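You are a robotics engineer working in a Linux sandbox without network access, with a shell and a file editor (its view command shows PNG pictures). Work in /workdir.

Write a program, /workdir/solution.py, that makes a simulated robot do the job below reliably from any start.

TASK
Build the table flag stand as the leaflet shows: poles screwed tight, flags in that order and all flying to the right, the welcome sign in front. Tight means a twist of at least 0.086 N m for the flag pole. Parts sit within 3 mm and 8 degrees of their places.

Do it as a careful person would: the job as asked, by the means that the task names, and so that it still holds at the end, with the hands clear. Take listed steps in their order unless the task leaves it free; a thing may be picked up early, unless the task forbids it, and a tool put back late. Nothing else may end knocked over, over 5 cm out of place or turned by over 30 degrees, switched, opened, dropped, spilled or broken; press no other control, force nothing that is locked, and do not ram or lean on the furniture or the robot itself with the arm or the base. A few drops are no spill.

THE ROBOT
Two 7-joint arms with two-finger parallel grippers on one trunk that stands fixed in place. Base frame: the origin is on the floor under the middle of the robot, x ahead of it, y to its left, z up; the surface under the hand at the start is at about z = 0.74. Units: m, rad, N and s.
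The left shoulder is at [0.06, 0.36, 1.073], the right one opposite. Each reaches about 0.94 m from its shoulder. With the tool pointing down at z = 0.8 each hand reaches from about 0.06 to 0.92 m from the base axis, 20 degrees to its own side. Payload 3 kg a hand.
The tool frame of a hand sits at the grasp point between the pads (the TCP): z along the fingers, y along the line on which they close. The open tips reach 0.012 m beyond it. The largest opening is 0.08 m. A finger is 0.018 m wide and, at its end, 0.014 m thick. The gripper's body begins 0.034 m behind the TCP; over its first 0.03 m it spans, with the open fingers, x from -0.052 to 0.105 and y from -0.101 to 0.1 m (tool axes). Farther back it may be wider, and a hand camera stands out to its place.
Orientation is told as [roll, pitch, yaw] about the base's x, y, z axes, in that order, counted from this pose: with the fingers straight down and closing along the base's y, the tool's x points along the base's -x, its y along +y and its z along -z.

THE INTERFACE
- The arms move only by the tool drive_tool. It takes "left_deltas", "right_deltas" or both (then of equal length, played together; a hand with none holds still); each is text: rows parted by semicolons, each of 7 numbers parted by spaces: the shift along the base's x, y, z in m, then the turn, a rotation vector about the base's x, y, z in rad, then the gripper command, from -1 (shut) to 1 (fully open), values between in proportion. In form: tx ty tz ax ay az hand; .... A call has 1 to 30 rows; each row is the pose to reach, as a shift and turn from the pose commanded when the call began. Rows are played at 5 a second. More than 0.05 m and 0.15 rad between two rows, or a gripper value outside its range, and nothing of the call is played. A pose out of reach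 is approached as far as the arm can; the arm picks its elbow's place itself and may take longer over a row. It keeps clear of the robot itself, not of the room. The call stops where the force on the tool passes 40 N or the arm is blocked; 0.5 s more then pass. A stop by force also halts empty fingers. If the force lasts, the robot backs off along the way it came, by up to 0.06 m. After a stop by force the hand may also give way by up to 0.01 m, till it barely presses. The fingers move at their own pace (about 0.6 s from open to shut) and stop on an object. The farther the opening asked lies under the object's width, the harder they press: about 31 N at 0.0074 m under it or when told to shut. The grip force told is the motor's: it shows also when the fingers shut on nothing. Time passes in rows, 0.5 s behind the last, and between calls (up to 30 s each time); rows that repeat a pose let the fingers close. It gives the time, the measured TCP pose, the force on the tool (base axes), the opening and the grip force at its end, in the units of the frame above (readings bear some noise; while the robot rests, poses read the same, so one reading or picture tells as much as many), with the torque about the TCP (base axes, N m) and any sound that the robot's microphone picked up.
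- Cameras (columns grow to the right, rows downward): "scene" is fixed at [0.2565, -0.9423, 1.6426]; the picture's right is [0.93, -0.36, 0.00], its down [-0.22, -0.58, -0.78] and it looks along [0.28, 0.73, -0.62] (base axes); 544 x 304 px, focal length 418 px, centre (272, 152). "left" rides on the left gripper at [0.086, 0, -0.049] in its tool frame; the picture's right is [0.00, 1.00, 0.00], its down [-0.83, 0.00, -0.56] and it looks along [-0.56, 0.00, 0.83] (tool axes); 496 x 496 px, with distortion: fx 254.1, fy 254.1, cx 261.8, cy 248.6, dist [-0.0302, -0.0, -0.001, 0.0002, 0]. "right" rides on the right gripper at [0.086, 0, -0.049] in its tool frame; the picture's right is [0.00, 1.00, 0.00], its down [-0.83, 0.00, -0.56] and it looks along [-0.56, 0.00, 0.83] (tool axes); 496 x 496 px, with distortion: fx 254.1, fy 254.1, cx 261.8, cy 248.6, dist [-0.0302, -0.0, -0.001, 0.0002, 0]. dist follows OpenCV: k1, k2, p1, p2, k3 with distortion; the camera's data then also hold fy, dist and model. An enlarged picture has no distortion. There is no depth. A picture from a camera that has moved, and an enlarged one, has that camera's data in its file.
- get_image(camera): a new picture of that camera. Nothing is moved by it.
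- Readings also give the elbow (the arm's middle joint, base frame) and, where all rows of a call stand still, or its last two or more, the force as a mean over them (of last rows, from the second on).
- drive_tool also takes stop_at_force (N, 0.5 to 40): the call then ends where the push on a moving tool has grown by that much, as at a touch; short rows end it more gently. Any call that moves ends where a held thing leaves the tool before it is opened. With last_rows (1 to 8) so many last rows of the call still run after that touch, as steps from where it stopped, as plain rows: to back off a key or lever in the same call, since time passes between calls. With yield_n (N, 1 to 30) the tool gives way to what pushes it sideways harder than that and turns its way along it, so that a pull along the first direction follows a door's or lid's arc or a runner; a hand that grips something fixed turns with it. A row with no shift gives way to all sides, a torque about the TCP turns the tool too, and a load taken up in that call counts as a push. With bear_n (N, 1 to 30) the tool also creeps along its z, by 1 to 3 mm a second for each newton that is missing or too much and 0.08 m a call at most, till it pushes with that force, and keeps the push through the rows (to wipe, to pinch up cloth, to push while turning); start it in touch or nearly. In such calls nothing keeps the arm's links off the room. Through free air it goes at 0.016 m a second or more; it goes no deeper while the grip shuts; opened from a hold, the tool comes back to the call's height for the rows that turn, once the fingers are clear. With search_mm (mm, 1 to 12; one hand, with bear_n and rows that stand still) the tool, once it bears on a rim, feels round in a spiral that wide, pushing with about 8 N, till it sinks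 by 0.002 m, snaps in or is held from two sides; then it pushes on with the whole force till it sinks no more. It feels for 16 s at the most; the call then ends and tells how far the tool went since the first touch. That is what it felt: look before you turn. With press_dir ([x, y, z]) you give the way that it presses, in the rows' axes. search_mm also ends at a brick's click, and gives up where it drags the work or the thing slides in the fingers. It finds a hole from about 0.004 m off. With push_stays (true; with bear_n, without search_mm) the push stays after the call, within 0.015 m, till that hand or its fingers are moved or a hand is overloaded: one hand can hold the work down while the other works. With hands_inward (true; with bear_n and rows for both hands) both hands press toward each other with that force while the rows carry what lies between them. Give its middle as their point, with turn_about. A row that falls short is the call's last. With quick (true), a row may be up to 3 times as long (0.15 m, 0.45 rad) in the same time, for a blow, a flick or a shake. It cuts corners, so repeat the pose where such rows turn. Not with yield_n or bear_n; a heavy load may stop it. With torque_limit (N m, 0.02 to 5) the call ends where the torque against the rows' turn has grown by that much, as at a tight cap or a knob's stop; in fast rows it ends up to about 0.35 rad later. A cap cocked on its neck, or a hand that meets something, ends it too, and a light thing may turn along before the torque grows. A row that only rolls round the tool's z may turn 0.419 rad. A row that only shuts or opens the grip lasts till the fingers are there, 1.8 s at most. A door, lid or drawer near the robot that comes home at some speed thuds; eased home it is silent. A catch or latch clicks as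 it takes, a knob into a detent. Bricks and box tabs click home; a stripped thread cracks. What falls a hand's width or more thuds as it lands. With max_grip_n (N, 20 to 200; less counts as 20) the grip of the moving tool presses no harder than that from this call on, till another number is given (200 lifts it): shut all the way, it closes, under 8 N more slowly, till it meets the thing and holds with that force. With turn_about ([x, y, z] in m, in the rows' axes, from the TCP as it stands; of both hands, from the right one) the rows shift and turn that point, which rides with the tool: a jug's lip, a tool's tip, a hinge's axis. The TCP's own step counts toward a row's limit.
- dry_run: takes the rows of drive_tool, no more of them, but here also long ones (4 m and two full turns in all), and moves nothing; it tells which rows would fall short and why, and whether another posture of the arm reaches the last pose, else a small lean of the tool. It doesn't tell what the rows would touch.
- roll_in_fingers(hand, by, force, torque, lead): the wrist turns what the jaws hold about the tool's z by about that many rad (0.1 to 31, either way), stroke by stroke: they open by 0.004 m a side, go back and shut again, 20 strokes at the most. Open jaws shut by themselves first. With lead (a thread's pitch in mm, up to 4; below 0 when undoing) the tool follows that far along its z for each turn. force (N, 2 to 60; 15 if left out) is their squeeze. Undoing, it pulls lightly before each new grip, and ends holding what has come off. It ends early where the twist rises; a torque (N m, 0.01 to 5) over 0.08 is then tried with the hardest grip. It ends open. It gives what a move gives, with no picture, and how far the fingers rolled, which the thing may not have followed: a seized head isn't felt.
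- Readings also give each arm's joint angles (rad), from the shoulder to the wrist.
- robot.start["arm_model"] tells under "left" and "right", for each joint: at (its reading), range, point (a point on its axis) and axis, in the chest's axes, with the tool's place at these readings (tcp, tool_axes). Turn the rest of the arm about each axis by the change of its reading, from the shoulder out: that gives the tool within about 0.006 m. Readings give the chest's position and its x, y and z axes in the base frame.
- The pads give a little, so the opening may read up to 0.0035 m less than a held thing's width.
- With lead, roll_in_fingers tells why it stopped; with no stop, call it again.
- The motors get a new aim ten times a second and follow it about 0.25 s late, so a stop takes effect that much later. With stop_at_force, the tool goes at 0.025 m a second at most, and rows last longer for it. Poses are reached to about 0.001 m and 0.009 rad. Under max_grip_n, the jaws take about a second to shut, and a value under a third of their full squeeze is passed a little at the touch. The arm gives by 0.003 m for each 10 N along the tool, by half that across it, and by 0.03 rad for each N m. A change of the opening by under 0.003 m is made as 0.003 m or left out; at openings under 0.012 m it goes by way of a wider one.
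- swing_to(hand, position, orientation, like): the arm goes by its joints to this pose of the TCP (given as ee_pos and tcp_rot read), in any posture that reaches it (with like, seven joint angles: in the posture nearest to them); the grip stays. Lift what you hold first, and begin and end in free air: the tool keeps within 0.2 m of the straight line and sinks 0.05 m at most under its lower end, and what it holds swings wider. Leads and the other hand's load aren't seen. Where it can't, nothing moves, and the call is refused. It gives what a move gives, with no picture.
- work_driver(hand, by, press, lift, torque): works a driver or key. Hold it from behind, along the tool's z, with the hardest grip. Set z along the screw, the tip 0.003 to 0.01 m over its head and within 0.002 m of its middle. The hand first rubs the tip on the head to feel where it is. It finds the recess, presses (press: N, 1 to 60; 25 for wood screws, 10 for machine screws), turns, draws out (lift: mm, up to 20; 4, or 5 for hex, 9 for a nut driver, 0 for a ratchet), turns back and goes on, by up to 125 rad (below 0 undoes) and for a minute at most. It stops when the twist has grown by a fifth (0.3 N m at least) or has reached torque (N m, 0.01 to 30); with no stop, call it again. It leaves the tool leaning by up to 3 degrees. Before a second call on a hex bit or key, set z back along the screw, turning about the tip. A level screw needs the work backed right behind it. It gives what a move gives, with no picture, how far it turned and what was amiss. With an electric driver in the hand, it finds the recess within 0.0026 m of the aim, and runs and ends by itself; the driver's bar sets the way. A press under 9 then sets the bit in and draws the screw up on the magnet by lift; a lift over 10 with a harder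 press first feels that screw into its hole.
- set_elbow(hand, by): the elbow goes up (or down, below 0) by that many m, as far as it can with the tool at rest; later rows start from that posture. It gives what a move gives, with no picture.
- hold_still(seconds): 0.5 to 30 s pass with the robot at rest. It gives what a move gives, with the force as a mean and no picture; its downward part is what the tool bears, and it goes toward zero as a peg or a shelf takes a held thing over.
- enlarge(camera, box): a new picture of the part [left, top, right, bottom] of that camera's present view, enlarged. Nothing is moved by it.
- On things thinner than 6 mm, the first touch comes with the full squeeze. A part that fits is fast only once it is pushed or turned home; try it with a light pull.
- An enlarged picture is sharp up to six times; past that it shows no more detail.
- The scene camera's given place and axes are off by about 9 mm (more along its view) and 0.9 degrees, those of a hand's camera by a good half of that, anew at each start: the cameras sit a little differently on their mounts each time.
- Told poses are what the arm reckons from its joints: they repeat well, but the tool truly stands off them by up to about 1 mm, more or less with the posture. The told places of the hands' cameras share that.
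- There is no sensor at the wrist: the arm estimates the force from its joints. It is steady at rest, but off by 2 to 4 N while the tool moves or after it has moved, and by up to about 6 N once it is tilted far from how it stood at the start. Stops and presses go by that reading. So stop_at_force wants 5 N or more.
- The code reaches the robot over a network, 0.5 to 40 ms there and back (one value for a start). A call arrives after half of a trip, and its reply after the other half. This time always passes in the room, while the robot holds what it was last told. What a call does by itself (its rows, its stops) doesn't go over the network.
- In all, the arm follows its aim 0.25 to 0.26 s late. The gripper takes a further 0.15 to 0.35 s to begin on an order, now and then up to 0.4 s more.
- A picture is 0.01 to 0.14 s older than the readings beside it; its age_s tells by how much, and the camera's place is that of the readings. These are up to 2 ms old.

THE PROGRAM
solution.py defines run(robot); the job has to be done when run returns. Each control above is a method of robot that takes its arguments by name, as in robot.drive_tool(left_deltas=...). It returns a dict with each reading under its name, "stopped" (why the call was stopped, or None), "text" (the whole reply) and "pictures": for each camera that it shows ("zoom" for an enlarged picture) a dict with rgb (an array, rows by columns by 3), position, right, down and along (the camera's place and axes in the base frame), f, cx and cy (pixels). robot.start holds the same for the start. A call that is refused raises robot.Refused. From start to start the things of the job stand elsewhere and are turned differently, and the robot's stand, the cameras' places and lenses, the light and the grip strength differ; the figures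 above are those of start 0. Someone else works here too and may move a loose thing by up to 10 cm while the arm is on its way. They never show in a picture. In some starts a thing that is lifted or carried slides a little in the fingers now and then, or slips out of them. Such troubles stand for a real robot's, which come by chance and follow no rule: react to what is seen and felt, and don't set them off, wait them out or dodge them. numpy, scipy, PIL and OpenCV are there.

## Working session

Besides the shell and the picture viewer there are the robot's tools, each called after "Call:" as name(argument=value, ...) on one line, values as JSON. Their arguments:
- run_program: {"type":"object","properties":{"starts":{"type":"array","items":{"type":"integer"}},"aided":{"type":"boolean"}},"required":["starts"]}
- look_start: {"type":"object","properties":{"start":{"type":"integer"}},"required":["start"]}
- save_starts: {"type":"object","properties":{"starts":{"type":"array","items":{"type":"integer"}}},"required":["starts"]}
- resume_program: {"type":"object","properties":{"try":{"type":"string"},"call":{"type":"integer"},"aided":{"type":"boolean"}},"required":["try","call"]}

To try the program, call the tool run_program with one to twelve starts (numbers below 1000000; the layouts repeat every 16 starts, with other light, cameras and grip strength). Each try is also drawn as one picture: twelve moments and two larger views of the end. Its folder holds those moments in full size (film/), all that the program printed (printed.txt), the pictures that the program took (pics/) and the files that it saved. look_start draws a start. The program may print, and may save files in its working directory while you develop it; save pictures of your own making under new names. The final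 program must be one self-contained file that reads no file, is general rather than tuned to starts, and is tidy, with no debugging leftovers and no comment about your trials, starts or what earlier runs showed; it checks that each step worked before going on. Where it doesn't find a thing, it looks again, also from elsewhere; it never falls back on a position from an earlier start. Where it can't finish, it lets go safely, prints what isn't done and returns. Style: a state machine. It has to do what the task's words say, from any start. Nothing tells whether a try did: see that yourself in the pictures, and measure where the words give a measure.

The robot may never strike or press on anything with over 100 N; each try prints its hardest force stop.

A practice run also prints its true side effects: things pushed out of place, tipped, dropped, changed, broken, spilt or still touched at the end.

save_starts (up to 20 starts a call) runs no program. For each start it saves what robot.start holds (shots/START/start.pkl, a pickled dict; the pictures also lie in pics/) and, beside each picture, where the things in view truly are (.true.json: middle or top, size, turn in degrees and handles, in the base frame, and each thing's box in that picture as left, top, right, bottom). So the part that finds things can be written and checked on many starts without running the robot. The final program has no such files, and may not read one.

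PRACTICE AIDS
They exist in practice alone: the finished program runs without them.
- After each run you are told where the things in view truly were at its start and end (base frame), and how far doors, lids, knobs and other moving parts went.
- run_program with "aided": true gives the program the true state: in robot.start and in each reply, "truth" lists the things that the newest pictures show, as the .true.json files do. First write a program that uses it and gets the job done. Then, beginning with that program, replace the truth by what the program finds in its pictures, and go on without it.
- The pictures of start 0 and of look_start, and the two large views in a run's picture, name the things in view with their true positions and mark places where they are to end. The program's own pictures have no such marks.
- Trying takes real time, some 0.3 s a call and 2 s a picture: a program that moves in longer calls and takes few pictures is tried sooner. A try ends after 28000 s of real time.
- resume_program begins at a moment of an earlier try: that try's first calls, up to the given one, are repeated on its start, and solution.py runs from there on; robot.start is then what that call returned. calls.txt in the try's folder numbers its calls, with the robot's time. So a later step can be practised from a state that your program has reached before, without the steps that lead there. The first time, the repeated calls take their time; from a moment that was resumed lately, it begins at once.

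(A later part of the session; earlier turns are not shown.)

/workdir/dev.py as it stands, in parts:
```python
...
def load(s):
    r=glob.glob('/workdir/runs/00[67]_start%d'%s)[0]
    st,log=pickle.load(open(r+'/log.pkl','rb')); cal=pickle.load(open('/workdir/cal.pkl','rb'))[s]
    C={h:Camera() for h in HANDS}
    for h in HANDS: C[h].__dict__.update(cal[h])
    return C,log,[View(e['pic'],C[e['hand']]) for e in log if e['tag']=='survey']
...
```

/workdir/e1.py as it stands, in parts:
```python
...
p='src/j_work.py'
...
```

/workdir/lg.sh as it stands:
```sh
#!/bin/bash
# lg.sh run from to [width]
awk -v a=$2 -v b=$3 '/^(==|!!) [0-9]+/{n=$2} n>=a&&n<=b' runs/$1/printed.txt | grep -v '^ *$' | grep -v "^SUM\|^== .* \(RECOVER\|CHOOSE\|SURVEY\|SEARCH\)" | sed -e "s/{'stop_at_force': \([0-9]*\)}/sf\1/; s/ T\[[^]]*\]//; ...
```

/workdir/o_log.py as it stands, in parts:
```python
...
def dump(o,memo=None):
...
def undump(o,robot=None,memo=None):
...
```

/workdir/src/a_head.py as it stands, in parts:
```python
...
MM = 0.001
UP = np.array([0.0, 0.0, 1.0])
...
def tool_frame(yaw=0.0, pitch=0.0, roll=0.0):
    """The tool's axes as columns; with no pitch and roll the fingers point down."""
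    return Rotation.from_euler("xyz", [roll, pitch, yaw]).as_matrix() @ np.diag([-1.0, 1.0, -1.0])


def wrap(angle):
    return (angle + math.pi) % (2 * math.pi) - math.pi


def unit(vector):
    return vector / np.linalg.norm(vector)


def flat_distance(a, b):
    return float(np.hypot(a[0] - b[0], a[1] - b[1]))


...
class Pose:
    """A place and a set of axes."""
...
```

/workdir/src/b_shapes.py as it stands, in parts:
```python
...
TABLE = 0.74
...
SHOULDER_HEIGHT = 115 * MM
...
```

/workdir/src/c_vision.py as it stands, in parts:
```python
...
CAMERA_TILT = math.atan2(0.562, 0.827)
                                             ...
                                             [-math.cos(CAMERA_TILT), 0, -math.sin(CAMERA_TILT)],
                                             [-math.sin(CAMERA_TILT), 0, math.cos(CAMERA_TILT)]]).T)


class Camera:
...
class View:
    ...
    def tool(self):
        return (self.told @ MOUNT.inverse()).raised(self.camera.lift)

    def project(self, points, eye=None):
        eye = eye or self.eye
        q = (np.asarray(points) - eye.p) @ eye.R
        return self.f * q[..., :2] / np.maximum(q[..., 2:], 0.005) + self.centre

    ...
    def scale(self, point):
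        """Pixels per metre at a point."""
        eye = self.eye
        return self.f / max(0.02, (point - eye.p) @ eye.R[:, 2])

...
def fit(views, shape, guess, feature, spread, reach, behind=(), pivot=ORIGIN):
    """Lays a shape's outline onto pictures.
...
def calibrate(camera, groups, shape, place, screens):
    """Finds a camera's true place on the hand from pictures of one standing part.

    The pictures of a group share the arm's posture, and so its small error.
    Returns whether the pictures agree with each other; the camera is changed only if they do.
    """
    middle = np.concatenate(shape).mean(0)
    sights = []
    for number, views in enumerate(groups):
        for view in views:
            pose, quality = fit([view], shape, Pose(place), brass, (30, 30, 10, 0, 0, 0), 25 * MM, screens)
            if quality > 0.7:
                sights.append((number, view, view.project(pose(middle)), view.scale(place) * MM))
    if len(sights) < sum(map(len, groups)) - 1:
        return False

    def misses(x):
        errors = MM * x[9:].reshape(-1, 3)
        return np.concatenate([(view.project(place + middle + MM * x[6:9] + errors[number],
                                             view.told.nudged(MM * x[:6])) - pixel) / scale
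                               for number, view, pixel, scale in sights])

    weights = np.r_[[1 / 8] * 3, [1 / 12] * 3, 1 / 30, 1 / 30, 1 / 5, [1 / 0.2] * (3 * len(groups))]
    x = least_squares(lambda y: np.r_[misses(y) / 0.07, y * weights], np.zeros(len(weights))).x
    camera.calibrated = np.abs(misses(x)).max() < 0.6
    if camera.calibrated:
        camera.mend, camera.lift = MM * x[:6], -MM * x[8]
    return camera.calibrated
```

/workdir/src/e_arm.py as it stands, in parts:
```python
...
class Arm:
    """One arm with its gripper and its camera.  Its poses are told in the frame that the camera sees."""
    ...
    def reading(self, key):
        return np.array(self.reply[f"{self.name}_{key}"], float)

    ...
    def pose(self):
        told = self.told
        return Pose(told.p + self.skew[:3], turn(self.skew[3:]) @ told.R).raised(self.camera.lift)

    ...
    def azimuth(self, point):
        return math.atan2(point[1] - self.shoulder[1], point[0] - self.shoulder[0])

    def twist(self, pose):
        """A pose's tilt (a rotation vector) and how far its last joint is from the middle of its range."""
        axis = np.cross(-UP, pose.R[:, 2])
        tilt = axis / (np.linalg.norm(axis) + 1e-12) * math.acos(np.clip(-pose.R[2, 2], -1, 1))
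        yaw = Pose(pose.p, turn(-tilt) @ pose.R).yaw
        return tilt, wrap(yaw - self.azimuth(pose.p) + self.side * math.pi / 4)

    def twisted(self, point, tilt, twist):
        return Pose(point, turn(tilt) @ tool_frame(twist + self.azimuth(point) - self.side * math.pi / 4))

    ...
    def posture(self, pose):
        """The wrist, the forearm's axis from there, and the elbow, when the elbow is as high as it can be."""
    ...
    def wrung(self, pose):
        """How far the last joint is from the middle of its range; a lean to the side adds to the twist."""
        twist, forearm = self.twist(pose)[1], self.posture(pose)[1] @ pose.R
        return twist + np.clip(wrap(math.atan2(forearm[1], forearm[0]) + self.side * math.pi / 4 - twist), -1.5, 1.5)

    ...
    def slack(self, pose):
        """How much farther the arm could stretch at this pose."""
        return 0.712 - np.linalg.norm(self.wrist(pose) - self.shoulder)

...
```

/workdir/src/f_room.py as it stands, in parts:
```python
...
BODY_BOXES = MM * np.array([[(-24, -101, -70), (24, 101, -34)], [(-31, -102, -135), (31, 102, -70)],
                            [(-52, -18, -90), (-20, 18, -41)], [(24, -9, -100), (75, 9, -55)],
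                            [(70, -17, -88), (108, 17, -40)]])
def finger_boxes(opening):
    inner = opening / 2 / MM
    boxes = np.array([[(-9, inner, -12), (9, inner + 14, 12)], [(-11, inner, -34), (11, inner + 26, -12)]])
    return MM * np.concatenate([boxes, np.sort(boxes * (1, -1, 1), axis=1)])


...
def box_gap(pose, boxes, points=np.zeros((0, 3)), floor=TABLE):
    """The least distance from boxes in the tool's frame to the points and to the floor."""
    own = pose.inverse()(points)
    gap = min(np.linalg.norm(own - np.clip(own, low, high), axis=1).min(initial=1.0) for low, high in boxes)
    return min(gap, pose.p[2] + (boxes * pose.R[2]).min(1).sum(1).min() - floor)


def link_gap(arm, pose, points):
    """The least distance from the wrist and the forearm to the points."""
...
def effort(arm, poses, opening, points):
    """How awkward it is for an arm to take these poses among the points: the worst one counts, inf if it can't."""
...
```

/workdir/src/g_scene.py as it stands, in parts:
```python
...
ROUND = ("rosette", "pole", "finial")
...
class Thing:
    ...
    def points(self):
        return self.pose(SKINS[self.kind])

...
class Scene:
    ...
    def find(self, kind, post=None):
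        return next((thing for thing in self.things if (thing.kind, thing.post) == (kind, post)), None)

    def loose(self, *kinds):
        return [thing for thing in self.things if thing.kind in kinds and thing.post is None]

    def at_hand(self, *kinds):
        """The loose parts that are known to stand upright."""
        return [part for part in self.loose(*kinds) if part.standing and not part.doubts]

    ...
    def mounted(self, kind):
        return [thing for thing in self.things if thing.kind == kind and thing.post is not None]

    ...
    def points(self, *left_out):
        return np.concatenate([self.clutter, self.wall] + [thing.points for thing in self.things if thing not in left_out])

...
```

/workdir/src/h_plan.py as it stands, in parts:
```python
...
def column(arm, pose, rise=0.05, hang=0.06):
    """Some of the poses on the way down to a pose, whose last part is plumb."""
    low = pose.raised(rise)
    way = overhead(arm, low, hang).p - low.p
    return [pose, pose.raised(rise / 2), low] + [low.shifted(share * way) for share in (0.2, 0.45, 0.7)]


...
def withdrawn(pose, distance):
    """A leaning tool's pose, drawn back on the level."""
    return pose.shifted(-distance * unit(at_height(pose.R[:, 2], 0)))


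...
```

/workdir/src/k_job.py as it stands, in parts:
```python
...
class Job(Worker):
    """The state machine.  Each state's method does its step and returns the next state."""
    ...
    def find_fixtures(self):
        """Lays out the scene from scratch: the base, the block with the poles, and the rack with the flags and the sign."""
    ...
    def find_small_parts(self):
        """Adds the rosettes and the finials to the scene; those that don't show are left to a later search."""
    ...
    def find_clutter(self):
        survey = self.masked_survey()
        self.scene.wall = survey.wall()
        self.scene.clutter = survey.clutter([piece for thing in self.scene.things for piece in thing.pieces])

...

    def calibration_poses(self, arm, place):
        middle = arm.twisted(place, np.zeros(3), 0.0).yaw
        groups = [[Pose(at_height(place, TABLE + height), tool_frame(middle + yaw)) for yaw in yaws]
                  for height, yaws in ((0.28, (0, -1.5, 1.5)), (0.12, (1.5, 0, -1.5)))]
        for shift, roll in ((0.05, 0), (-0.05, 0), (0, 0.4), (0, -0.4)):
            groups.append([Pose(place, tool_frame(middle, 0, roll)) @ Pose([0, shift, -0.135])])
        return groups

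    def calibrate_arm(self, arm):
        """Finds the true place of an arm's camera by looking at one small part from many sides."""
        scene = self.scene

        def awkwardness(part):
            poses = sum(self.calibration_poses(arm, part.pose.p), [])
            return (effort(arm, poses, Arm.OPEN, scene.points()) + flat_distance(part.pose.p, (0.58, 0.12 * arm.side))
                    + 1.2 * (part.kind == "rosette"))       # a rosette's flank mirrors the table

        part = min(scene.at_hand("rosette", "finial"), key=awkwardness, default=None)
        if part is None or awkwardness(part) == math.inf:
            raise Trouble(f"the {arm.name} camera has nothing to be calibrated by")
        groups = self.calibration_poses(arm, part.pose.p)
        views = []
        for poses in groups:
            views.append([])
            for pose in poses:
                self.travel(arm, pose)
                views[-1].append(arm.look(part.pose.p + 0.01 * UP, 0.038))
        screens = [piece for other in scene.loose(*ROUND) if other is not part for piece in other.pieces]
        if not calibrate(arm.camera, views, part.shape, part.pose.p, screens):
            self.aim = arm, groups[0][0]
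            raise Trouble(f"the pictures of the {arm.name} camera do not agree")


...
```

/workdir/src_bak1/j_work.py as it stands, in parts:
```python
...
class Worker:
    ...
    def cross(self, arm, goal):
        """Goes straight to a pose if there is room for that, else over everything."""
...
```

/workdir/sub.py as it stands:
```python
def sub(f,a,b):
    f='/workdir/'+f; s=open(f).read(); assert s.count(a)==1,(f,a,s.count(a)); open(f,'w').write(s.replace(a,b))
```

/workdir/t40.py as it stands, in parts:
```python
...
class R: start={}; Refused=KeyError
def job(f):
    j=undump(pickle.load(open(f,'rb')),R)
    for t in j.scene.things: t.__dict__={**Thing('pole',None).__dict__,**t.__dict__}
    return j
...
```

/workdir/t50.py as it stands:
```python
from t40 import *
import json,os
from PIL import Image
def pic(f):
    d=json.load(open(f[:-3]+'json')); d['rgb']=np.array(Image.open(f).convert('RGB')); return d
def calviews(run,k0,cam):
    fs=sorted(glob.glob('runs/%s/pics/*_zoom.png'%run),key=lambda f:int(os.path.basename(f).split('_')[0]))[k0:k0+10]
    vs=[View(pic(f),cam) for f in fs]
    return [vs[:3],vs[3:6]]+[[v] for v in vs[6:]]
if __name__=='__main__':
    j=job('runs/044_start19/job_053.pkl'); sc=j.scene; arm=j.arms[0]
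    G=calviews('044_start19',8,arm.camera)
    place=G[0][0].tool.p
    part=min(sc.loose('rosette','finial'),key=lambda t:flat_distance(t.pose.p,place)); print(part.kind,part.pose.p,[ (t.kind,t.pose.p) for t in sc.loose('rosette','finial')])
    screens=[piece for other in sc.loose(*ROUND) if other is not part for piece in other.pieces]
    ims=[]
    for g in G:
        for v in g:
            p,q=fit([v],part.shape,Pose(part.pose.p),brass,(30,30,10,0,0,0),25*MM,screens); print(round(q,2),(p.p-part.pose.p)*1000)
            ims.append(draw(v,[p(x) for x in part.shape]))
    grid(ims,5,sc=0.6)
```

View /workdir/v/a.png

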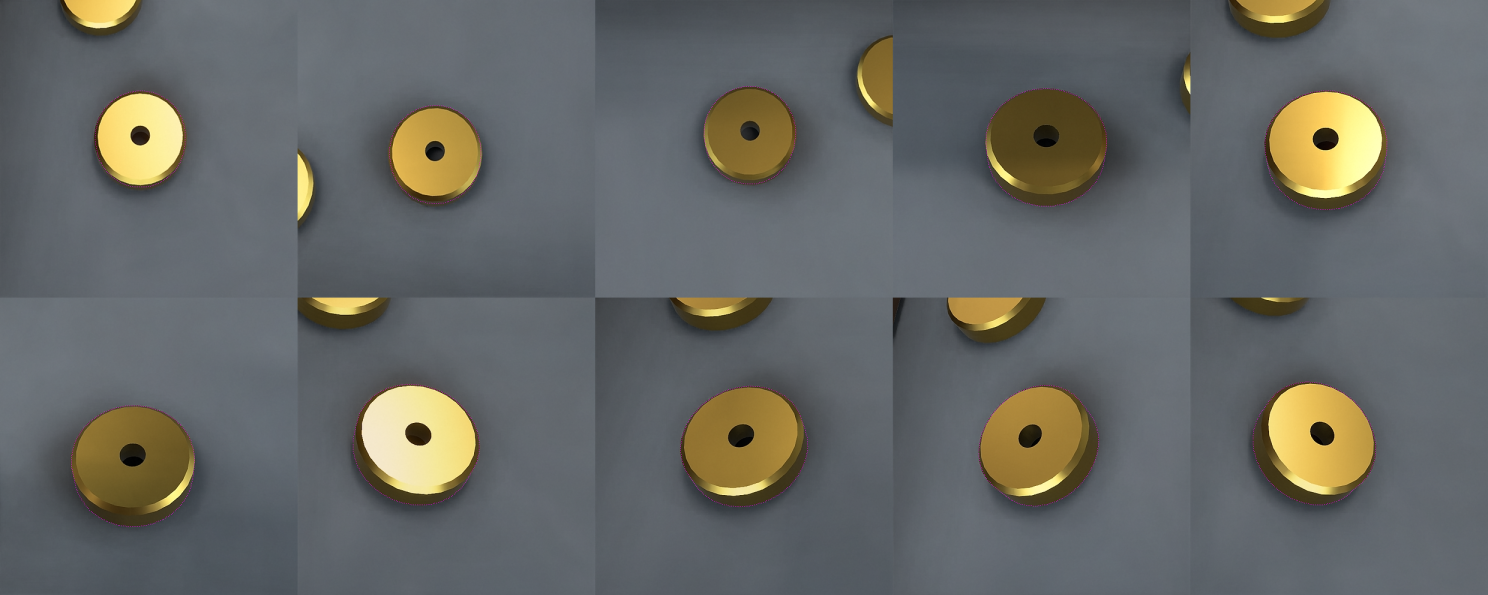

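```bash
cd /workdir; cp -r src src_bak5; python - <<'E'
from sub import sub
sub('src/c_vision.py','''            if quality > 0.7:
                sights.append((number, view, view.project(pose(middle)), view.scale(place) * MM))
    if len(sights) < sum(map(len, groups)) - 1:
        return False
''','''            if quality > 0.5:
                sights.append((number, view, view.project(pose(middle)), view.scale(place) * MM))
''')
sub('src/c_vision.py','''    x = least_squares(lambda y: np.r_[misses(y) / 0.07, y * weights], np.zeros(len(weights))).x
    camera.calibrated = np.abs(misses(x)).max() < 0.6
    if camera.calibrated:
        camera.mend, camera.lift = MM * x[:6], -MM * x[8]
    return camera.calibrated
''','''    while len(sights) >= sum(map(len, groups)) - 2:
        x = least_squares(lambda y: np.r_[misses(y) / 0.07, y * weights], np.zeros(len(weights))).x
        errors = np.abs(misses(x))
        if errors.max() < 0.6:
            camera.mend, camera.lift, camera.calibrated = MM * x[:6], -MM * x[8], True
            return True
        del sights[errors.argmax() // 2]
    return False
''')
E
cat > t51.py <<'E'
from t50 import *
import re
_ls=least_squares
for run,n,k,h in [('044_start19',53,8,0),('044_start19',105,26,0),('044_start19',167,44,0),('040_start10',53,8,0)]+[('044_start%d'%s,28,8+10*h,h) for s in (16,17,18,20,21,22) for h in (0,1)]:
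    f='runs/%s/job_%03d.pkl'%(run,n)
    j=job(f); sc=j.scene; arm=j.arms[h]
    G=calviews(run,k,arm.camera); place=G[0][0].tool.p
    part=min(sc.loose('rosette','finial'),key=lambda t:flat_distance(t.pose.p,place))
    screens=[piece for other in sc.loose(*ROUND) if other is not part for piece in other.pieces]
    qs=[round(fit([v],part.shape,Pose(part.pose.p),brass,(30,30,10,0,0,0),25*MM,screens)[1],2) for g in G for v in g]
    ok=calibrate(arm.camera,G,part.shape,part.pose.p,screens)
    print(run,n,h,part.kind,'%.3f'%flat_distance(part.pose.p,place),ok,arm.camera.mend*1000,round(arm.camera.lift*1000,2),qs)
E
python t51.py
```

```text
044_start19 53 0 rosette 0.000 True [ -2.35  -0.85 -11.17  -4.53   4.12   3.36] -0.05 [0.89, 0.6, 0.62, 0.96, 0.94, 0.95, 0.94, 0.96, 0.96, 0.95]
044_start19 105 0 rosette 0.001 True [ -1.73  -0.65 -10.66  -2.89   2.3    3.96] 0.11 [0.89, 0.58, 0.65, 0.95, 0.95, 0.95, 0.94, 0.97, 0.95, 0.95]
044_start19 167 0 rosette 0.001 True [ -1.94  -0.69 -11.7   -4.24   2.58   3.77] -0.11 [0.87, 0.57, 0.62, 0.96, 0.95, 0.95, 0.94, 0.96, 0.96, 0.94]
040_start10 53 0 rosette 0.001 True [ 0.5  -2.04 -0.71  7.49  5.77  1.15] -0.27 [0.72, 0.61, 0.7, 0.93, 0.94, 0.93, 0.94, 0.95, 0.96, 0.93]
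044_start16 28 0 finial 0.000 True [ 1.31 -0.25 -4.73  0.44  2.91 -5.67] 0.37 [0.96, 0.95, 0.96, 0.97, 0.96, 0.96, 0.93, 0.95, 0.97, 0.97]
044_start16 28 1 finial 0.000 True [ 2.62  0.04 -2.9  -6.54  4.01  5.48] 0.05 [0.91, 0.91, 0.94, 0.97, 0.94, 0.93, 0.96, 0.93, 0.96, 0.96]
044_start17 28 0 finial 0.001 True [ 2.33 -3.37  6.58  3.99 -1.06  0.84] 0.49 [0.97, 0.93, 0.93, 0.96, 0.93, 0.95, 0.94, 0.97, 0.95, 0.95]
044_start17 28 1 finial 0.001 True [ 1.45  2.14 -1.22  8.13  5.49  4.47] 0.78 [0.91, 0.96, 0.97, 0.95, 0.94, 0.95, 0.97, 0.96, 0.97, 0.96]
044_start18 28 0 finial 0.001 True [-2.76  4.76 11.96  0.89  1.17 -4.96] -0.16 [0.97, 0.96, 0.95, 0.96, 0.94, 0.96, 0.96, 0.95, 0.98, 0.96]
044_start18 28 1 finial 0.000 True [ -4.07   6.66  -3.7   -1.42 -12.47   3.39] 0.06 [0.96, 0.97, 0.93, 0.94, 0.93, 0.95, 0.93, 0.92, 0.97, 0.96]
044_start20 28 0 rosette 0.001 True [ 6.56  1.58  2.91  3.14 -1.16 -0.79] -0.01 [0.78, 0.8, 0.68, 0.95, 0.95, 0.94, 0.93, 0.94, 0.96, 0.95]
044_start20 28 1 finial 0.000 True [ 4.6   1.07  7.61 10.36  8.04 -6.72] 0.48 [0.95, 0.96, 0.95, 0.96, 0.94, 0.96, 0.95, 0.96, 0.96, 0.97]
044_start21 28 0 finial 0.001 True [ 0.88  3.97 -7.87 -2.76  4.29  5.23] 0.1 [0.96, 0.96, 0.96, 0.97, 0.95, 0.95, 0.95, 0.95, 0.97, 0.97]
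044_start21 28 1 finial 0.000 True [ 4.97  0.88  1.09  1.17  9.19 15.2 ] 0.34 [0.89, 0.9, 0.92, 0.94, 0.89, 0.92, 0.95, 0.86, 0.9, 0.96]
044_start22 28 0 finial 0.000 True [ 0.85 -0.27  6.69 -6.47  4.93  7.91] -0.61 [0.94, 0.91, 0.9, 0.96, 0.94, 0.96, 0.93, 0.95, 0.97, 0.97]
044_start22 28 1 finial 0.000 True [-3.58 -1.53 -5.93  8.29  4.21 -2.43] -0.17 [0.95, 0.97, 0.94, 0.96, 0.94, 0.96, 0.95, 0.97, 0.97, 0.97]
```

```bash
cd /workdir; cat > t52.py <<'E'
from t50 import *
seen=set()
for f in sorted(glob.glob('runs/04[04]_start*/job_028.pkl'))+sorted(glob.glob('runs/03*_start*/job_028.pkl')):
    s=int(f.split('start')[1].split('/')[0])%16
    if s in seen: continue
    j=job(f); sc=j.scene
    if not sc.things: continue
    seen.add(s); out=[]
    for arm in j.arms:
        o=[]
        for part in sc.at_hand('rosette','finial'):
            poses=sum(j.calibration_poses(arm,part.pose.p),[])
            e=effort(arm,poses,Arm.OPEN,sc.points()); n=sum(effort(arm,[p],Arm.OPEN,sc.points())<3 for p in poses)
            o.append('%s%.1f/%d'%(part.kind[0],e,n))
        out.append(' '.join(o))
    print(s,' | '.join(out))
E
python t52.py
```

```text
0 rinf/8 rinf/9 rinf/0 rinf/8 finf/1 finf/0 f1.0/10 finf/5 | rinf/0 rinf/0 rinf/9 rinf/0 f1.1/10 f0.5/10 finf/9 finf/1
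1 rinf/8 rinf/9 rinf/9 rinf/8 finf/5 f0.4/10 f0.4/10 f0.6/10 | rinf/0 rinf/0 rinf/5 rinf/5 finf/1 f0.4/10 f0.4/10 f0.5/10
10 r1.2/10 rinf/9 rinf/8 rinf/1 finf/0 finf/0 finf/0 finf/0 | rinf/0 rinf/9 rinf/8 rinf/1 finf/9 f0.4/10 f0.4/10 finf/1
12 r0.4/10 r0.5/10 r0.4/10 rinf/9 finf/9 f0.9/10 finf/9 f0.4/10 | r0.4/10 rinf/0 rinf/9 rinf/0 finf/0 f0.4/10 finf/2 f0.4/10
14 rinf/9 rinf/9 rinf/9 rinf/8 finf/9 finf/2 finf/8 f0.8/10 | rinf/8 rinf/1 rinf/0 rinf/0 finf/2 f0.4/10 finf/8 f0.5/10
2 r0.4/10 r0.4/10 rinf/9 rinf/1 finf/0 finf/9 finf/9 f0.4/10 | r0.4/10 rinf/8 rinf/8 rinf/5 f3.2/9 finf/2 f0.8/10 f0.4/10
3 r0.4/10 r0.4/10 rinf/9 rinf/8 finf/1 finf/0 finf/0 finf/9 | r0.4/10 r0.4/10 rinf/1 rinf/9 finf/9 finf/9 f0.4/10 finf/9
4 rinf/5 rinf/8 r1.4/10 r1.2/10 finf/9 finf/0 finf/2 finf/9 | rinf/9 rinf/2 rinf/0 rinf/0 finf/9 finf/9 f0.4/10 f0.4/10
5 r1.2/10 rinf/9 rinf/9 rinf/0 f0.4/10 f0.4/10 f0.4/10 finf/1 | rinf/0 rinf/0 rinf/1 rinf/5 f0.4/10 f0.4/10 finf/2 finf/9
6 rinf/9 rinf/9 r0.4/10 rinf/9 finf/1 f0.4/10 f0.4/10 f0.5/10 | rinf/9 rinf/0 rinf/0 rinf/0 f0.5/10 f0.4/10 f0.4/10 f0.5/10
7 r0.8/10 rinf/8 r0.6/10 rinf/5 finf/9 finf/0 finf/9 f0.4/10 | rinf/1 rinf/0 rinf/1 rinf/0 f0.4/10 finf/9 f0.5/10 f0.4/10
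8 r0.5/10 rinf/9 r0.4/10 rinf/5 f0.4/10 finf/1 f0.4/10 finf/9 | rinf/2 rinf/9 r0.4/10 rinf/5 f0.4/10 f0.4/10 f0.4/10 finf/5
```

```bash
cd /workdir; python - <<'E'
from sub import sub
sub('src/c_vision.py','''    while len(sights) >= sum(map(len, groups)) - 2:''','''    while len(sights) >= FEWEST_SIGHTS:''')
sub('src/c_vision.py','''-math.sin(CAMERA_TILT), 0, math.cos(CAMERA_TILT)]]).T)
''','''-math.sin(CAMERA_TILT), 0, math.cos(CAMERA_TILT)]]).T)
FEWEST_SIGHTS = 8       # that a calibration may rest on
''')
sub('src/k_job.py','''    def calibration_poses(self, arm, place):
        middle = arm.twisted(place, np.zeros(3), 0.0).yaw
''','''    def calibration_poses(self, arm, place):
        """Free poses that look at a place, in groups that share the arm's posture."""
        middle, points = arm.twisted(place, np.zeros(3), 0.3 * math.sin(2.0 * self.setbacks)).yaw, self.scene.points()
''')
sub('src/k_job.py','''        return groups

    def calibrate_arm''','''        return [[pose for pose in poses if effort(arm, [pose], Arm.OPEN, points) < math.inf] for poses in groups]

    def calibrate_arm''')
sub('src/k_job.py','''            return (effort(arm, poses, Arm.OPEN, scene.points()) + flat_distance(part.pose.p, (0.58, 0.12 * arm.side))
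                    + 1.2 * (part.kind == "rosette"))       # a rosette's flank mirrors the table
''','''            if len(poses) < FEWEST_SIGHTS:
                return math.inf
            return (effort(arm, poses, Arm.OPEN, scene.points()) + flat_distance(part.pose.p, (0.58, 0.12 * arm.side))
                    - 2 * len(poses) + 1.2 * (part.kind == "rosette"))      # a rosette's flank mirrors the table
''')
sub('src/k_job.py','''            self.aim = arm, groups[0][0]
''','''            self.aim = arm, sum(groups, [])[0]
''')
E
```

```text
(no output)
```

```bash
cd /workdir; ./lg.sh 044_start30 620 1200 200 | grep -a "!!\|#" | head; cat > t53.py <<'E'
from t50 import *
j=job('runs/044_start30/job_530.pkl'); sc=j.scene; pole=j.plan.thing
print(pole.pose.p,[ (t.post,t.pose.p) for t in sc.mounted('pole')])
P=j.planner
point, points = pole.pose.p + (SHOULDER_HEIGHT - 12 * MM) * UP, sc.points(pole)
for arm in j.arms:
  for side in np.radians(np.arange(-150, 181, 15)):
    stroke = [Pose(point, tool_frame(arm.azimuth(point) + side - angle, -1.1)) for angle in np.arange(0, 0.41, 0.05)]
    cost = effort(arm, stroke[::4] + column(arm, withdrawn(stroke[0], 0.06)), 30 * MM, points)
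    w,f,e=arm.posture(stroke[0])
    print(arm.name,round(math.degrees(side)),'%.1f'%cost,'slack %.2f'%arm.slack(stroke[0]),'wrung %.1f'%arm.wrung(stroke[0]),w,e,'bend %.0f'%math.degrees(math.acos(-f@stroke[0].R[:,2])))
E
python t53.py
```

```text
!! 653 TIGHTEN: there is no room to tighten a pole ['wrench']
  #699 drive r n9  p[379.1, 155.4, 880.9] F[0.3, -0.1, 1.7] op11.0 g45 stop5 force on the tool passed  
!! 700 TIGHTEN: the tightening stroke was cut short (stop5 force on the tool passed its limit at 40 N (the readings are from after the stop); the commanded pose is now the measured one) ['wrench']
!! 740 TIGHTEN: there is no room to tighten a pole ['wrench']
  #785 drive r n9  p[378.8, 155.5, 882.7] F[2.4, -0.1, 0.6] op11.0 g45 stop6 force on the tool passed  
!! 786 TIGHTEN: the tightening stroke was cut short (stop6 force on the tool passed its limit at 40 N (the readings are from after the stop); the commanded pose is now the measured one) ['wrench']
  #833 drive r n9  p[378.8, 155.3, 882.3] F[1.9, -2.5, -0.7] op11.0 g45 stop5 force on the tool passed  
!! 834 TIGHTEN: the tightening stroke was cut short (stop5 force on the tool passed its limit at 40 N (the readings are from after the stop); the commanded pose is now the measured one) ['wrench']
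  #880 drive r n9  p[378.8, 155.5, 882.8] F[1.1, 0.0, 1.0] op11.0 g46 stop5 force on the tool passed  
!! 881 TIGHTEN: the tightening stroke was cut short (stop5 force on the tool passed its limit at 40 N (the readings are from after the stop); the commanded pose is now the measured one) ['wrench']
[0.38 0.16 0.78] [(1, array([0.47, 0.12, 0.78])), (3, array([0.66, 0.05, 0.78])), (0, array([0.38, 0.16, 0.78])), (2, array([0.57, 0.08, 0.78]))]
left -150 inf slack 0.21 wrung -2.2 [0.52 0.17 1.05] [0.26 0.28 1.32] bend 96
left -135 inf slack 0.24 wrung -2.1 [0.52 0.21 1.05] [0.25 0.3  1.33] bend 92
left -120 inf slack 0.27 wrung -2.0 [0.5  0.25 1.05] [0.24 0.32 1.34] bend 87
left -105 inf slack 0.32 wrung -2.0 [0.46 0.28 1.05] [0.22 0.33 1.35] bend 81
left -90 inf slack 0.36 wrung -1.9 [0.43 0.3  1.05] [0.19 0.34 1.36] bend 74
left -75 inf slack 0.41 wrung -1.9 [0.39 0.31 1.05] [0.17 0.35 1.37] bend 68
left -60 inf slack 0.46 wrung -1.8 [0.35 0.31 1.05] [0.14 0.34 1.38] bend 62
left -45 inf slack 0.49 wrung -1.5 [0.32 0.29 1.05] [0.11 0.34 1.38] bend 56
left -30 inf slack 0.51 wrung -1.2 [0.29 0.27 1.05] [0.1  0.33 1.39] bend 51
left -15 inf slack 0.51 wrung -1.0 [0.27 0.25 1.05] [0.09 0.33 1.4 ] bend 47
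left 0 inf slack 0.48 wrung -0.7 [0.26 0.23 1.05] [0.1  0.34 1.4 ] bend 46
left 15 inf slack 0.51 wrung 2.5 [0.24 0.21 1.05] [0.1  0.34 1.4 ] bend 47
left 30 inf slack 0.51 wrung 2.8 [0.23 0.19 1.05] [0.1  0.34 1.39] bend 51
left 45 inf slack 0.49 wrung 3.1 [0.23 0.16 1.05] [0.1  0.32 1.38] bend 56
left 60 inf slack 0.46 wrung 3.3 [0.23 0.12 1.05] [0.11 0.3  1.38] bend 62
left 75 inf slack 0.41 wrung 3.5 [0.24 0.08 1.05] [0.12 0.27 1.37] bend 68
left 90 inf slack 0.36 wrung 3.5 [0.27 0.05 1.05] [0.13 0.25 1.36] bend 74
left 105 inf slack 0.32 wrung 3.5 [0.3  0.03 1.05] [0.15 0.23 1.35] bend 81
left 120 inf slack 0.27 wrung 3.6 [0.34 0.01 1.05] [0.17 0.22 1.34] bend 87
left 135 inf slack 0.24 wrung -2.6 [0.39 0.01 1.05] [0.19 0.21 1.33] bend 92
left 150 inf slack 0.21 wrung -2.6 [0.43 0.02 1.05] [0.22 0.21 1.32] bend 96
left 165 inf slack 0.19 wrung -2.5 [0.47 0.04 1.05] [0.23 0.22 1.31] bend 99
left 180 inf slack 0.19 wrung -2.4 [0.5  0.08 1.05] [0.25 0.24 1.31] bend 100
right -150 inf slack -0.01 wrung 2.9 [0.34 0.31 1.04] [ 0.19 -0.06  1.06] bend 134
right -135 inf slack 0.02 wrung -3.4 [0.3  0.29 1.04] [ 0.17 -0.06  1.15] bend 116
right -120 inf slack 0.06 wrung -3.3 [0.26 0.26 1.04] [ 0.15 -0.08  1.2 ] bend 103
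right -105 inf slack 0.11 wrung -3.2 [0.23 0.23 1.04] [ 0.13 -0.09  1.24] bend 91
right -90 inf slack 0.16 wrung -3.2 [0.22 0.19 1.04] [ 0.13 -0.12  1.27] bend 80
right -75 inf slack 0.21 wrung -3.2 [0.21 0.14 1.03] [ 0.12 -0.14  1.29] bend 69
right -60 inf slack 0.25 wrung -3.2 [0.22 0.1  1.04] [ 0.13 -0.17  1.3 ] bend 58
right -45 inf slack 0.28 wrung -3.1 [0.24 0.07 1.04] [ 0.14 -0.19  1.31] bend 49
right -30 inf slack 0.30 wrung -2.8 [0.27 0.05 1.04] [ 0.15 -0.21  1.32] bend 40
right -15 inf slack 0.30 wrung -2.5 [0.29 0.04 1.05] [ 0.16 -0.21  1.33] bend 34
right 0 inf slack 0.29 wrung -2.3 [0.3  0.03 1.05] [ 0.16 -0.2   1.34] bend 32
right 15 2.5 slack 0.30 wrung 1.0 [0.31 0.02 1.05] [ 0.15 -0.2   1.33] bend 34
right 30 inf slack 0.30 wrung 1.2 [0.33 0.01 1.04] [ 0.16 -0.21  1.32] bend 40
right 45 inf slack 0.28 wrung 1.5 [ 0.36 -0.01  1.04] [ 0.17 -0.22  1.31] bend 49
right 60 inf slack 0.25 wrung 1.7 [ 0.4  -0.01  1.04] [ 0.2  -0.21  1.3 ] bend 58
right 75 inf slack 0.21 wrung 1.6 [0.44 0.   1.03] [ 0.23 -0.21  1.29] bend 69
right 90 inf slack 0.16 wrung 1.6 [0.48 0.03 1.04] [ 0.25 -0.19  1.27] bend 80
right 105 inf slack 0.11 wrung 1.7 [0.51 0.06 1.04] [ 0.26 -0.17  1.24] bend 91
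right 120 inf slack 0.06 wrung 1.7 [0.53 0.1  1.04] [ 0.27 -0.15  1.2 ] bend 103
right 135 inf slack 0.02 wrung 1.8 [0.54 0.14 1.04] [ 0.28 -0.13  1.15] bend 116
right 150 inf slack -0.01 wrung 1.8 [0.53 0.19 1.04] [ 0.28 -0.11  1.06] bend 134
right 165 inf slack -0.03 wrung 2.1 [0.5  0.24 1.05] [ 0.27 -0.08  1.06] bend 138
right 180 inf slack -0.04 wrung 2.4 [0.45 0.28 1.05] [ 0.25 -0.06  1.06] bend 139
```

```bash
cd /workdir; grep -a -A4 "TIGHTEN t" runs/044_start30/printed.txt | grep -a "#" | cut -c1-150 | head -5; cat > t54.py <<'E'
from t50 import *
def why(arm,poses,opening,points):
    o=[]
    for pose in poses:
        near = points[np.linalg.norm(points - pose.p, axis=1) < 0.2]
        o.append((box_gap(pose, finger_boxes(opening), near),box_gap(pose, BODY_BOXES, near),link_gap(arm, pose, points[points[:, 2] > TABLE + 0.05]),arm.slack(pose),-arm.slack(pose),-abs(arm.twist(pose)[1]),-abs(arm.wrung(pose))))
    m=np.min(o,0); return 'fing %.0f body %.0f link %.0f slack %.0f..%.0f twist %.1f wrung %.1f'%(*(m[:4]*1000),-m[4]*1000,-m[5],-m[6])
if __name__=='__main__':
  j=job('runs/044_start30/job_530.pkl'); sc=j.scene; pole=j.plan.thing
  point, points = pole.pose.p + (SHOULDER_HEIGHT - 12 * MM) * UP, sc.points(pole)
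  for arm in j.arms:
    for side in np.radians(np.arange(-120, 121, 15)):
      stroke = [Pose(point, tool_frame(arm.azimuth(point) + side - angle, -1.1)) for angle in np.arange(0, 0.41, 0.05)]
      poses=stroke[::4] + column(arm, withdrawn(stroke[0], 0.06))
      print(arm.name,round(math.degrees(side)),'%.1f'%effort(arm,poses,30*MM,points),why(arm,poses,30*MM,points))
  for t in sc.things:
    if t.kind not in('stud','peg'): print(t.kind,t.colour,t.post,t.pose.p,round(math.degrees(t.pose.yaw)))
E
python t54.py; ls runs/044_start30/film
```

```text
  #540 drive r n9  p[378.4, 154.2, 881.9] F[-2.4, -0.8, -0.3] T[0.05, -0.38, 0.0] op11.0 g45 stopped in row 5 (right hand): the force on the tool pass
  #699 drive r n9  p[379.1, 155.4, 880.9] F[0.3, -0.1, 1.7] T[-0.02, -0.33, -0.27] op11.0 g45 stopped in row 5 (right hand): the force on the tool pas
  #785 drive r n9  p[378.8, 155.5, 882.7] F[2.4, -0.1, 0.6] T[0.0, -0.22, 0.01] op11.0 g45 stopped in row 6 (right hand): the force on the tool passed
  #833 drive r n9  p[378.8, 155.3, 882.3] F[1.9, -2.5, -0.7] T[0.3, -0.16, -0.05] op11.0 g45 stopped in row 5 (right hand): the force on the tool pass
  #880 drive r n9  p[378.8, 155.5, 882.8] F[1.1, 0.0, 1.0] T[-0.02, -0.18, 0.01] op11.0 g46 stopped in row 5 (right hand): the force on the tool passe
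left -120 inf fing 29 body 0 link 3 slack 221..275 twist 1.7 wrung 2.1
left -105 inf fing 42 body 0 link 29 slack 255..317 twist 1.4 wrung 2.0
left -90 inf fing 42 body 0 link 55 slack 294..364 twist 1.2 wrung 2.0
left -75 inf fing 49 body 0 link 79 slack 339..412 twist 0.9 wrung 1.9
left -60 inf fing 54 body 10 link 102 slack 386..466 twist 0.7 wrung 1.9
left -45 inf fing 58 body 36 link 122 slack 434..531 twist 0.4 wrung 1.9
left -30 inf fing 63 body 46 link 138 slack 476..584 twist 0.3 wrung 1.6
left -15 inf fing 65 body 46 link 152 slack 505..612 twist 0.5 wrung 1.4
left 0 inf fing 69 body 46 link 163 slack 479..611 twist 0.8 wrung 1.1
left 15 inf fing 75 body 50 link 170 slack 486..612 twist 1.1 wrung 2.6
left 30 inf fing 76 body 50 link 170 slack 494..584 twist 1.4 wrung 2.9
left 45 inf fing 69 body 43 link 163 slack 493..531 twist 1.7 wrung 3.2
left 60 inf fing 65 body 41 link 153 slack 454..506 twist 2.0 wrung 3.5
left 75 inf fing 63 body 41 link 140 slack 392..478 twist 2.3 wrung 3.5
left 90 inf fing 58 body 37 link 123 slack 331..436 twist 2.5 wrung 3.5
left 105 inf fing 54 body 11 link 103 slack 273..389 twist 2.8 wrung 3.5
left 120 inf fing 49 body 0 link 81 slack 221..341 twist 3.0 wrung 3.6
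right -120 inf fing 63 body 46 link 139 slack 3..62 twist 3.1 wrung 3.3
right -105 inf fing 65 body 46 link 153 slack 39..108 twist 3.0 wrung 3.3
right -90 inf fing 69 body 46 link 163 slack 83..157 twist 2.8 wrung 3.3
right -75 inf fing 76 body 50 link 170 slack 131..207 twist 2.5 wrung 3.2
right -60 inf fing 75 body 49 link 170 slack 181..271 twist 2.2 wrung 3.3
right -45 inf fing 69 body 43 link 163 slack 227..327 twist 2.0 wrung 3.2
right -30 inf fing 64 body 41 link 152 slack 266..367 twist 1.7 wrung 3.2
right -15 inf fing 63 body 41 link 139 slack 293..385 twist 1.4 wrung 2.9
right 0 inf fing 58 body 35 link 122 slack 292..388 twist 1.2 wrung 2.7
right 15 2.5 fing 54 body 10 link 102 slack 293..385 twist 0.9 wrung 2.4
right 30 inf fing 49 body 0 link 79 slack 295..367 twist 0.7 wrung 1.3
right 45 inf fing 38 body 0 link 55 slack 282..327 twist 0.4 wrung 1.6
right 60 inf fing 19 body 0 link 29 slack 249..294 twist 0.4 wrung 1.7
right 75 inf fing 0 body 0 link 3 slack 200..268 twist 0.6 wrung 1.7
right 90 inf fing 0 body 0 link -21 slack 136..230 twist 0.9 wrung 1.6
right 105 inf fing 4 body 0 link -34 slack 74..183 twist 1.1 wrung 1.7
right 120 inf fing 0 body 0 link -30 slack 15..134 twist 1.4 wrung 1.7
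base None None [0.52 0.09 0.77] -22
block None None [0.67 0.44 0.75] 10
rack None None [ 0.65 -0.08  0.76] -90
pole None 1 [0.47 0.12 0.78] -6
pole None 3 [0.66 0.05 0.78] -66
pole None 0 [0.38 0.16 0.78] -6
pole None 2 [0.57 0.08 0.78] 9
flag green None [ 0.65 -0.08  0.76] -90
flag red None [ 0.69 -0.08  0.76] -90
flag yellow None [ 0.73 -0.09  0.76] -90
flag blue None [ 0.77 -0.08  0.76] -90
sign None None [ 0.6  -0.13  0.75] -90
rosette None 3 [0.66 0.05 0.77] 114
rosette None 2 [0.57 0.08 0.77] -126
rosette None 0 [0.38 0.16 0.77] -66
rosette None 1 [0.47 0.12 0.77] -21
finial None None [ 0.54 -0.12  0.74] 0
finial None None [ 0.59 -0.24  0.74] 0
finial None None [ 0.41 -0.    0.74] 45
finial None None [ 0.5  -0.03  0.74] 0
00_0s.png
01_56s.png
02_111s.png
03_168s.png
04_272s.png
05_423s.png
06_652s.png
07_959s.png
08_1206s.png
09_1415s.png
10_1741s.png
11_2139s.png
```

```bash
cd /workdir; cat > t55.py <<'E'
from t50 import *
import re
def q56(arm,pose):
    w,f,e=arm.posture(pose); al=pose.R[:,2]
    inside=arm.shoulder-w; inside=unit(inside-(inside@f)*f)
    b=al-(al@f)*f
    return math.atan2(np.cross(inside,b)@f,inside@b),math.acos(-f@al)
if __name__=='__main__':
  rows=[]
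  for r in sorted(glob.glob('runs/04[04]_start*')):
    L=[l for l in open(r+'/printed.txt',errors='ignore') if l.startswith(('==','!!'))]
    for a,b in zip(L,L[1:]):
        if ' TIGHTEN' in a and a[0]=='=':
            n=int(b.split()[1]); f=r+'/job_%03d.pkl'%n
            if not os.path.exists(f): continue
            j=job(f)
            for arm in j.arms:
                if arm.pose.lean>1.0:
                    q=arm.reading('joint angles'); e=q56(arm,arm.pose); p=arm.pose
                    side=wrap(math.atan2(p.R[1,2],p.R[0,2])-arm.azimuth(p.p))
                    rows.append((arm.name,flat_distance(p.p,arm.shoulder),'%s %d%s %s d%.2f side %4.0f est q5 %5.2f bend %.2f wr %5.2f| %s'%(r[5:],n,b[0],arm.name[0],flat_distance(p.p,arm.shoulder),math.degrees(side),e[0],e[1],arm.wrung(p),q[2:])))
  last=None
  for x in sorted(rows):
    k=(x[0],round(x[1],2))
    if k!=last or '!' in x[2]: print(x[2])
    last=k
E
python t55.py
```

```text
044_start30 505= l d0.44 side  -50 est q5  1.75 bend 0.99 wr -1.60| [-0.97  2.68  1.83  1.13 -2.72]
044_start26 254= l d0.45 side  -67 est q5  1.41 bend 1.11 wr -1.85| [-0.53  2.53  1.49  1.22 -2.69]
044_start21 447= l d0.46 side  -50 est q5  1.77 bend 0.97 wr -1.59| [-0.71  2.62  1.83  1.08 -2.7 ]
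044_start21 365= l d0.47 side  -50 est q5  1.77 bend 0.97 wr -1.59| [-0.6   2.59  1.83  1.07 -2.69]
044_start18 375= l d0.49 side  -33 est q5  2.18 bend 0.83 wr -1.30| [-0.71  2.61  2.21  0.93 -2.71]
044_start24 305= l d0.50 side  -17 est q5  2.64 bend 0.75 wr -1.01| [ 0.12  2.6   2.65  0.74 -2.95]
044_start22 634= l d0.51 side  -17 est q5  2.64 bend 0.72 wr -1.00| [ 0.02  2.57  2.65  0.72 -2.92]
044_start22 594= l d0.52 side  -17 est q5  2.65 bend 0.71 wr -1.00| [-0.6   2.55  2.64  0.77 -2.8 ]
044_start30 461= l d0.53 side  -33 est q5  2.17 bend 0.80 wr -1.30| [-0.34  2.49  2.2   0.86 -2.7 ]
044_start16 593= l d0.54 side   16 est q5 -2.65 bend 0.68 wr  2.57| [ 1.9   2.39  2.86  0.46 -1.3 ]
044_start23 448= l d0.55 side  -17 est q5  2.63 bend 0.67 wr -1.00| [-0.19  2.43  2.63  0.69 -2.85]
044_start17 268= l d0.56 side   16 est q5 -2.63 bend 0.66 wr  2.57| [-1.83  2.5  -2.81  1.2   1.8 ]
044_start18 290= l d0.57 side   16 est q5 -2.63 bend 0.64 wr  2.57| [ 1.31  2.48 -2.8   1.19  1.8 ]
044_start22 502= l d0.58 side   17 est q5 -2.61 bend 0.63 wr  2.57| [-1.25  2.23  2.86  0.39 -1.43]
044_start16 547= l d0.59 side   17 est q5 -2.61 bend 0.62 wr  2.57| [-1.24  2.2   2.86  0.39 -1.44]
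044_start23 297! l d0.59 side   -0 est q5  3.13 bend 0.57 wr -0.72| [-1.28  2.34  2.86  0.79 -1.61]
044_start24 223= l d0.60 side    0 est q5 -3.14 bend 0.55 wr  2.29| [-1.29  2.33  2.85  0.79 -1.58]
044_start17 223= l d0.61 side   -0 est q5  3.14 bend 0.54 wr -0.71| [-1.29  2.29  2.85  0.78 -1.56]
044_start30 421= l d0.63 side  -33 est q5  2.11 bend 0.70 wr -1.29| [ 0.11  2.15  2.13  0.68 -2.64]
044_start26 410= r d0.40 side   99 est q5 -0.90 bend 1.37 wr  1.93| [-0.39  2.38  0.98  1.45 -2.78]
044_start26 353= r d0.44 side  127 est q5 -0.58 bend 1.62 wr  1.97| [-0.13  1.98  0.62  1.65 -2.8 ]
044_start26 298= r d0.48 side  126 est q5 -0.59 bend 1.67 wr  1.93| [-0.11  1.85  0.64  1.7  -2.75]
044_start28 417= r d0.50 side   34 est q5 -2.17 bend 0.82 wr  1.30| [-0.91  2.57  2.23  0.99 -2.63]
044_start16 506= r d0.55 side   33 est q5 -2.17 bend 0.77 wr  1.29| [-0.51  2.41  2.22  0.88 -2.63]
044_start21 324= r d0.56 side   33 est q5 -2.16 bend 0.77 wr  1.29| [-0.4   2.38  2.21  0.86 -2.63]
044_start30 541! r d0.61 side    7 est q5 -2.90 bend 0.56 wr  0.83| [-0.62  2.25  2.84  0.62 -2.69]
044_start30 927! r d0.61 side    8 est q5 -2.89 bend 0.56 wr  0.83| [-0.68  2.25  2.82  0.64 -2.65]
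044_start30 973! r d0.61 side    8 est q5 -2.89 bend 0.56 wr  0.84| [-0.63  2.25  2.83  0.63 -2.68]
044_start30 834! r d0.61 side    8 est q5 -2.88 bend 0.57 wr  0.84| [-0.61  2.25  2.83  0.64 -2.69]
044_start30 1019! r d0.61 side    7 est q5 -2.90 bend 0.56 wr  0.83| [-0.71  2.25  2.83  0.64 -2.63]
044_start30 700! r d0.61 side    8 est q5 -2.87 bend 0.57 wr  0.85| [-0.58  2.25  2.82  0.64 -2.71]
044_start30 881! r d0.61 side    8 est q5 -2.87 bend 0.56 wr  0.85| [-0.57  2.25  2.82  0.63 -2.71]
044_start30 786! r d0.61 side    7 est q5 -2.89 bend 0.55 wr  0.83| [-0.64  2.25  2.83  0.62 -2.67]
044_start28 372= r d0.64 side   80 est q5 -1.18 bend 1.28 wr  1.58| [ 0.19  1.77  1.1   1.2  -2.36]
044_start23 402= r d0.66 side   32 est q5 -2.07 bend 0.66 wr  1.28| [ 0.23  2.02  2.09  0.6  -2.61]
044_start28 330= r d0.74 side   79 est q5 -1.16 bend 1.31 wr  1.39| [ 0.41  1.34  0.86  1.14 -2.11]
```

```bash
cd /workdir; cat > t56.py <<'E'
from t50 import *
def scenes():
    if not os.path.exists('v/scenes16.pkl'):
        out={}
        for s in range(16):
            C,log,views=load(s); j=Job(R); j.views=views
            for a in j.arms: a.camera=C[a.name]
            j.find_fixtures(); j.find_small_parts(); j.find_clutter(); out[s]=j.scene; print(s,len(j.scene.things),flush=True)
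        pickle.dump(dump(out),open('v/scenes16.pkl','wb'))
    return undump(pickle.load(open('v/scenes16.pkl','rb')))
if __name__=='__main__':
    for s,sc in scenes().items():
        b=sc.find('base').pose; print(s,b.p,round(math.degrees(b.yaw)),'rack',sc.find('rack').pose.p,round(math.degrees(sc.find('rack').pose.yaw)),'block',sc.find('block').pose.p)
E
time python t56.py
```

```text
0 28
1 28
2 28
3 28
4 28
5 28
6 28Traceback (most recent call last):
  File "/workdir/t56.py", line 12, in <module>
    for s,sc in scenes().items():
                ~~~~~~^^
  File "/workdir/t56.py", line 6, in scenes
    C,log,views=load(s); j=Job(R); j.views=views
                ~~~~^^^
  File "/workdir/dev.py", line 16, in load
    r=glob.glob('/workdir/runs/00[67]_start%d'%s)[0]
      ~~~~~~~~~~~~~~~~~~~~~~~~~~~~~~~~~~~~~~~~~~~^^^
IndexError: list index out of range

real	0m54.215s
user	0m51.123s
sys	0m5.572s
```

```bash
cd /workdir; ls runs | tr '\n' ' ' | cut -c1-3000; echo; for s in 7 8 9 10 11 12 13 14 15; do echo $s $(ls -d runs/*_start$s/survey_028.pkl runs/00*_start$s/log.pkl 2>/dev/null); done
```

```text
002_start1 003_start7 004_start7 005_start7 006_start0 006_start4 007_start1 007_start10 007_start12 007_start13 007_start14 007_start15 007_start2 007_start3 007_start5 007_start6 007_start8 007_start9 008_start2 008_start4 009_start4 010_start4 011_start4 012_start4 013_start4 014_start4 015_start4 016_start4 017_start4 018_start4 019_start4 020_start4 021_start4 022_start4 023_start4 024_start4 025_start4 026_start4 027_start4 028_start4 029_start4 030_start4 031_start4 032_start4 033_start4 034_start0 034_start1 034_start10 034_start11 034_start12 034_start14 034_start2 034_start3 034_start5 034_start6 034_start7 034_start8 035_start5 036_start0 036_start1 036_start10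 036_start11 036_start13 036_start14 036_start2 036_start3 036_start5 036_start7 036_start8 036_start9 037_start11 038_start0 038_start1 038_start10 038_start12 038_start14 038_start2 038_start3 038_start4 038_start5 038_start6 038_start7 038_start8 039_start0 040_start0 040_start1 040_start10 040_start12 040_start14 040_start2 040_start3 040_start4 040_start5 040_start6 040_start7 040_start8 041_start1 042_start5 043_start7 044_start16 044_start17 044_start18 044_start19 044_start20 044_start21 044_start22 044_start23 044_start24 044_start26 044_start28 044_start30 

7 runs/005_start7/log.pkl runs/036_start7/survey_028.pkl runs/040_start7/survey_028.pkl
8 runs/007_start8/log.pkl runs/036_start8/survey_028.pkl runs/040_start8/survey_028.pkl
9 runs/007_start9/log.pkl runs/036_start9/survey_028.pkl
10 runs/007_start10/log.pkl runs/036_start10/survey_028.pkl runs/040_start10/survey_028.pkl
11 runs/036_start11/survey_028.pkl
12 runs/007_start12/log.pkl runs/040_start12/survey_028.pkl
13 runs/007_start13/log.pkl runs/036_start13/survey_028.pkl
14 runs/007_start14/log.pkl runs/036_start14/survey_028.pkl runs/040_start14/survey_028.pkl
15 runs/007_start15/log.pkl
```

```bash
cd /workdir; python - <<'E'
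from sub import sub
sub('t56.py','''            C,log,views=load(s); j=Job(R); j.views=views
            for a in j.arms: a.camera=C[a.name]
            j.find_fixtures(); j.find_small_parts(); j.find_clutter(); out[s]=j.scene; print(s,len(j.scene.things),flush=True)
''','''            fs=sorted(glob.glob('runs/044_start%d/job_0[6-9]?.pkl'%(s+16)))+sorted(glob.glob('runs/040_start%d/job_0[6-9]?.pkl'%s))+sorted(glob.glob('runs/036_start%d/job_0[6-9]?.pkl'%s))
            js=[j for j in map(job,fs) if j.laid_out]
            if js: out[s]=js[0].scene; continue
            C,log,views=load(s); j=Job(R); j.views=views
            for a in j.arms: a.camera=C[a.name]
            j.find_fixtures(); j.find_small_parts(); j.find_clutter(); out[s]=j.scene
''')
E
time python t56.py
```

```text
Traceback (most recent call last):
  File "/workdir/t56.py", line 15, in <module>
    for s,sc in scenes().items():
                ~~~~~~^^
  File "/workdir/t56.py", line 7, in scenes
    js=[j for j in map(job,fs) if j.laid_out]
                                  ^^^^^^^^^^
AttributeError: 'Job' object has no attribute 'laid_out'. Did you mean: 'lay_out'?

real	0m0.975s
user	0m1.091s
sys	0m0.048s
```

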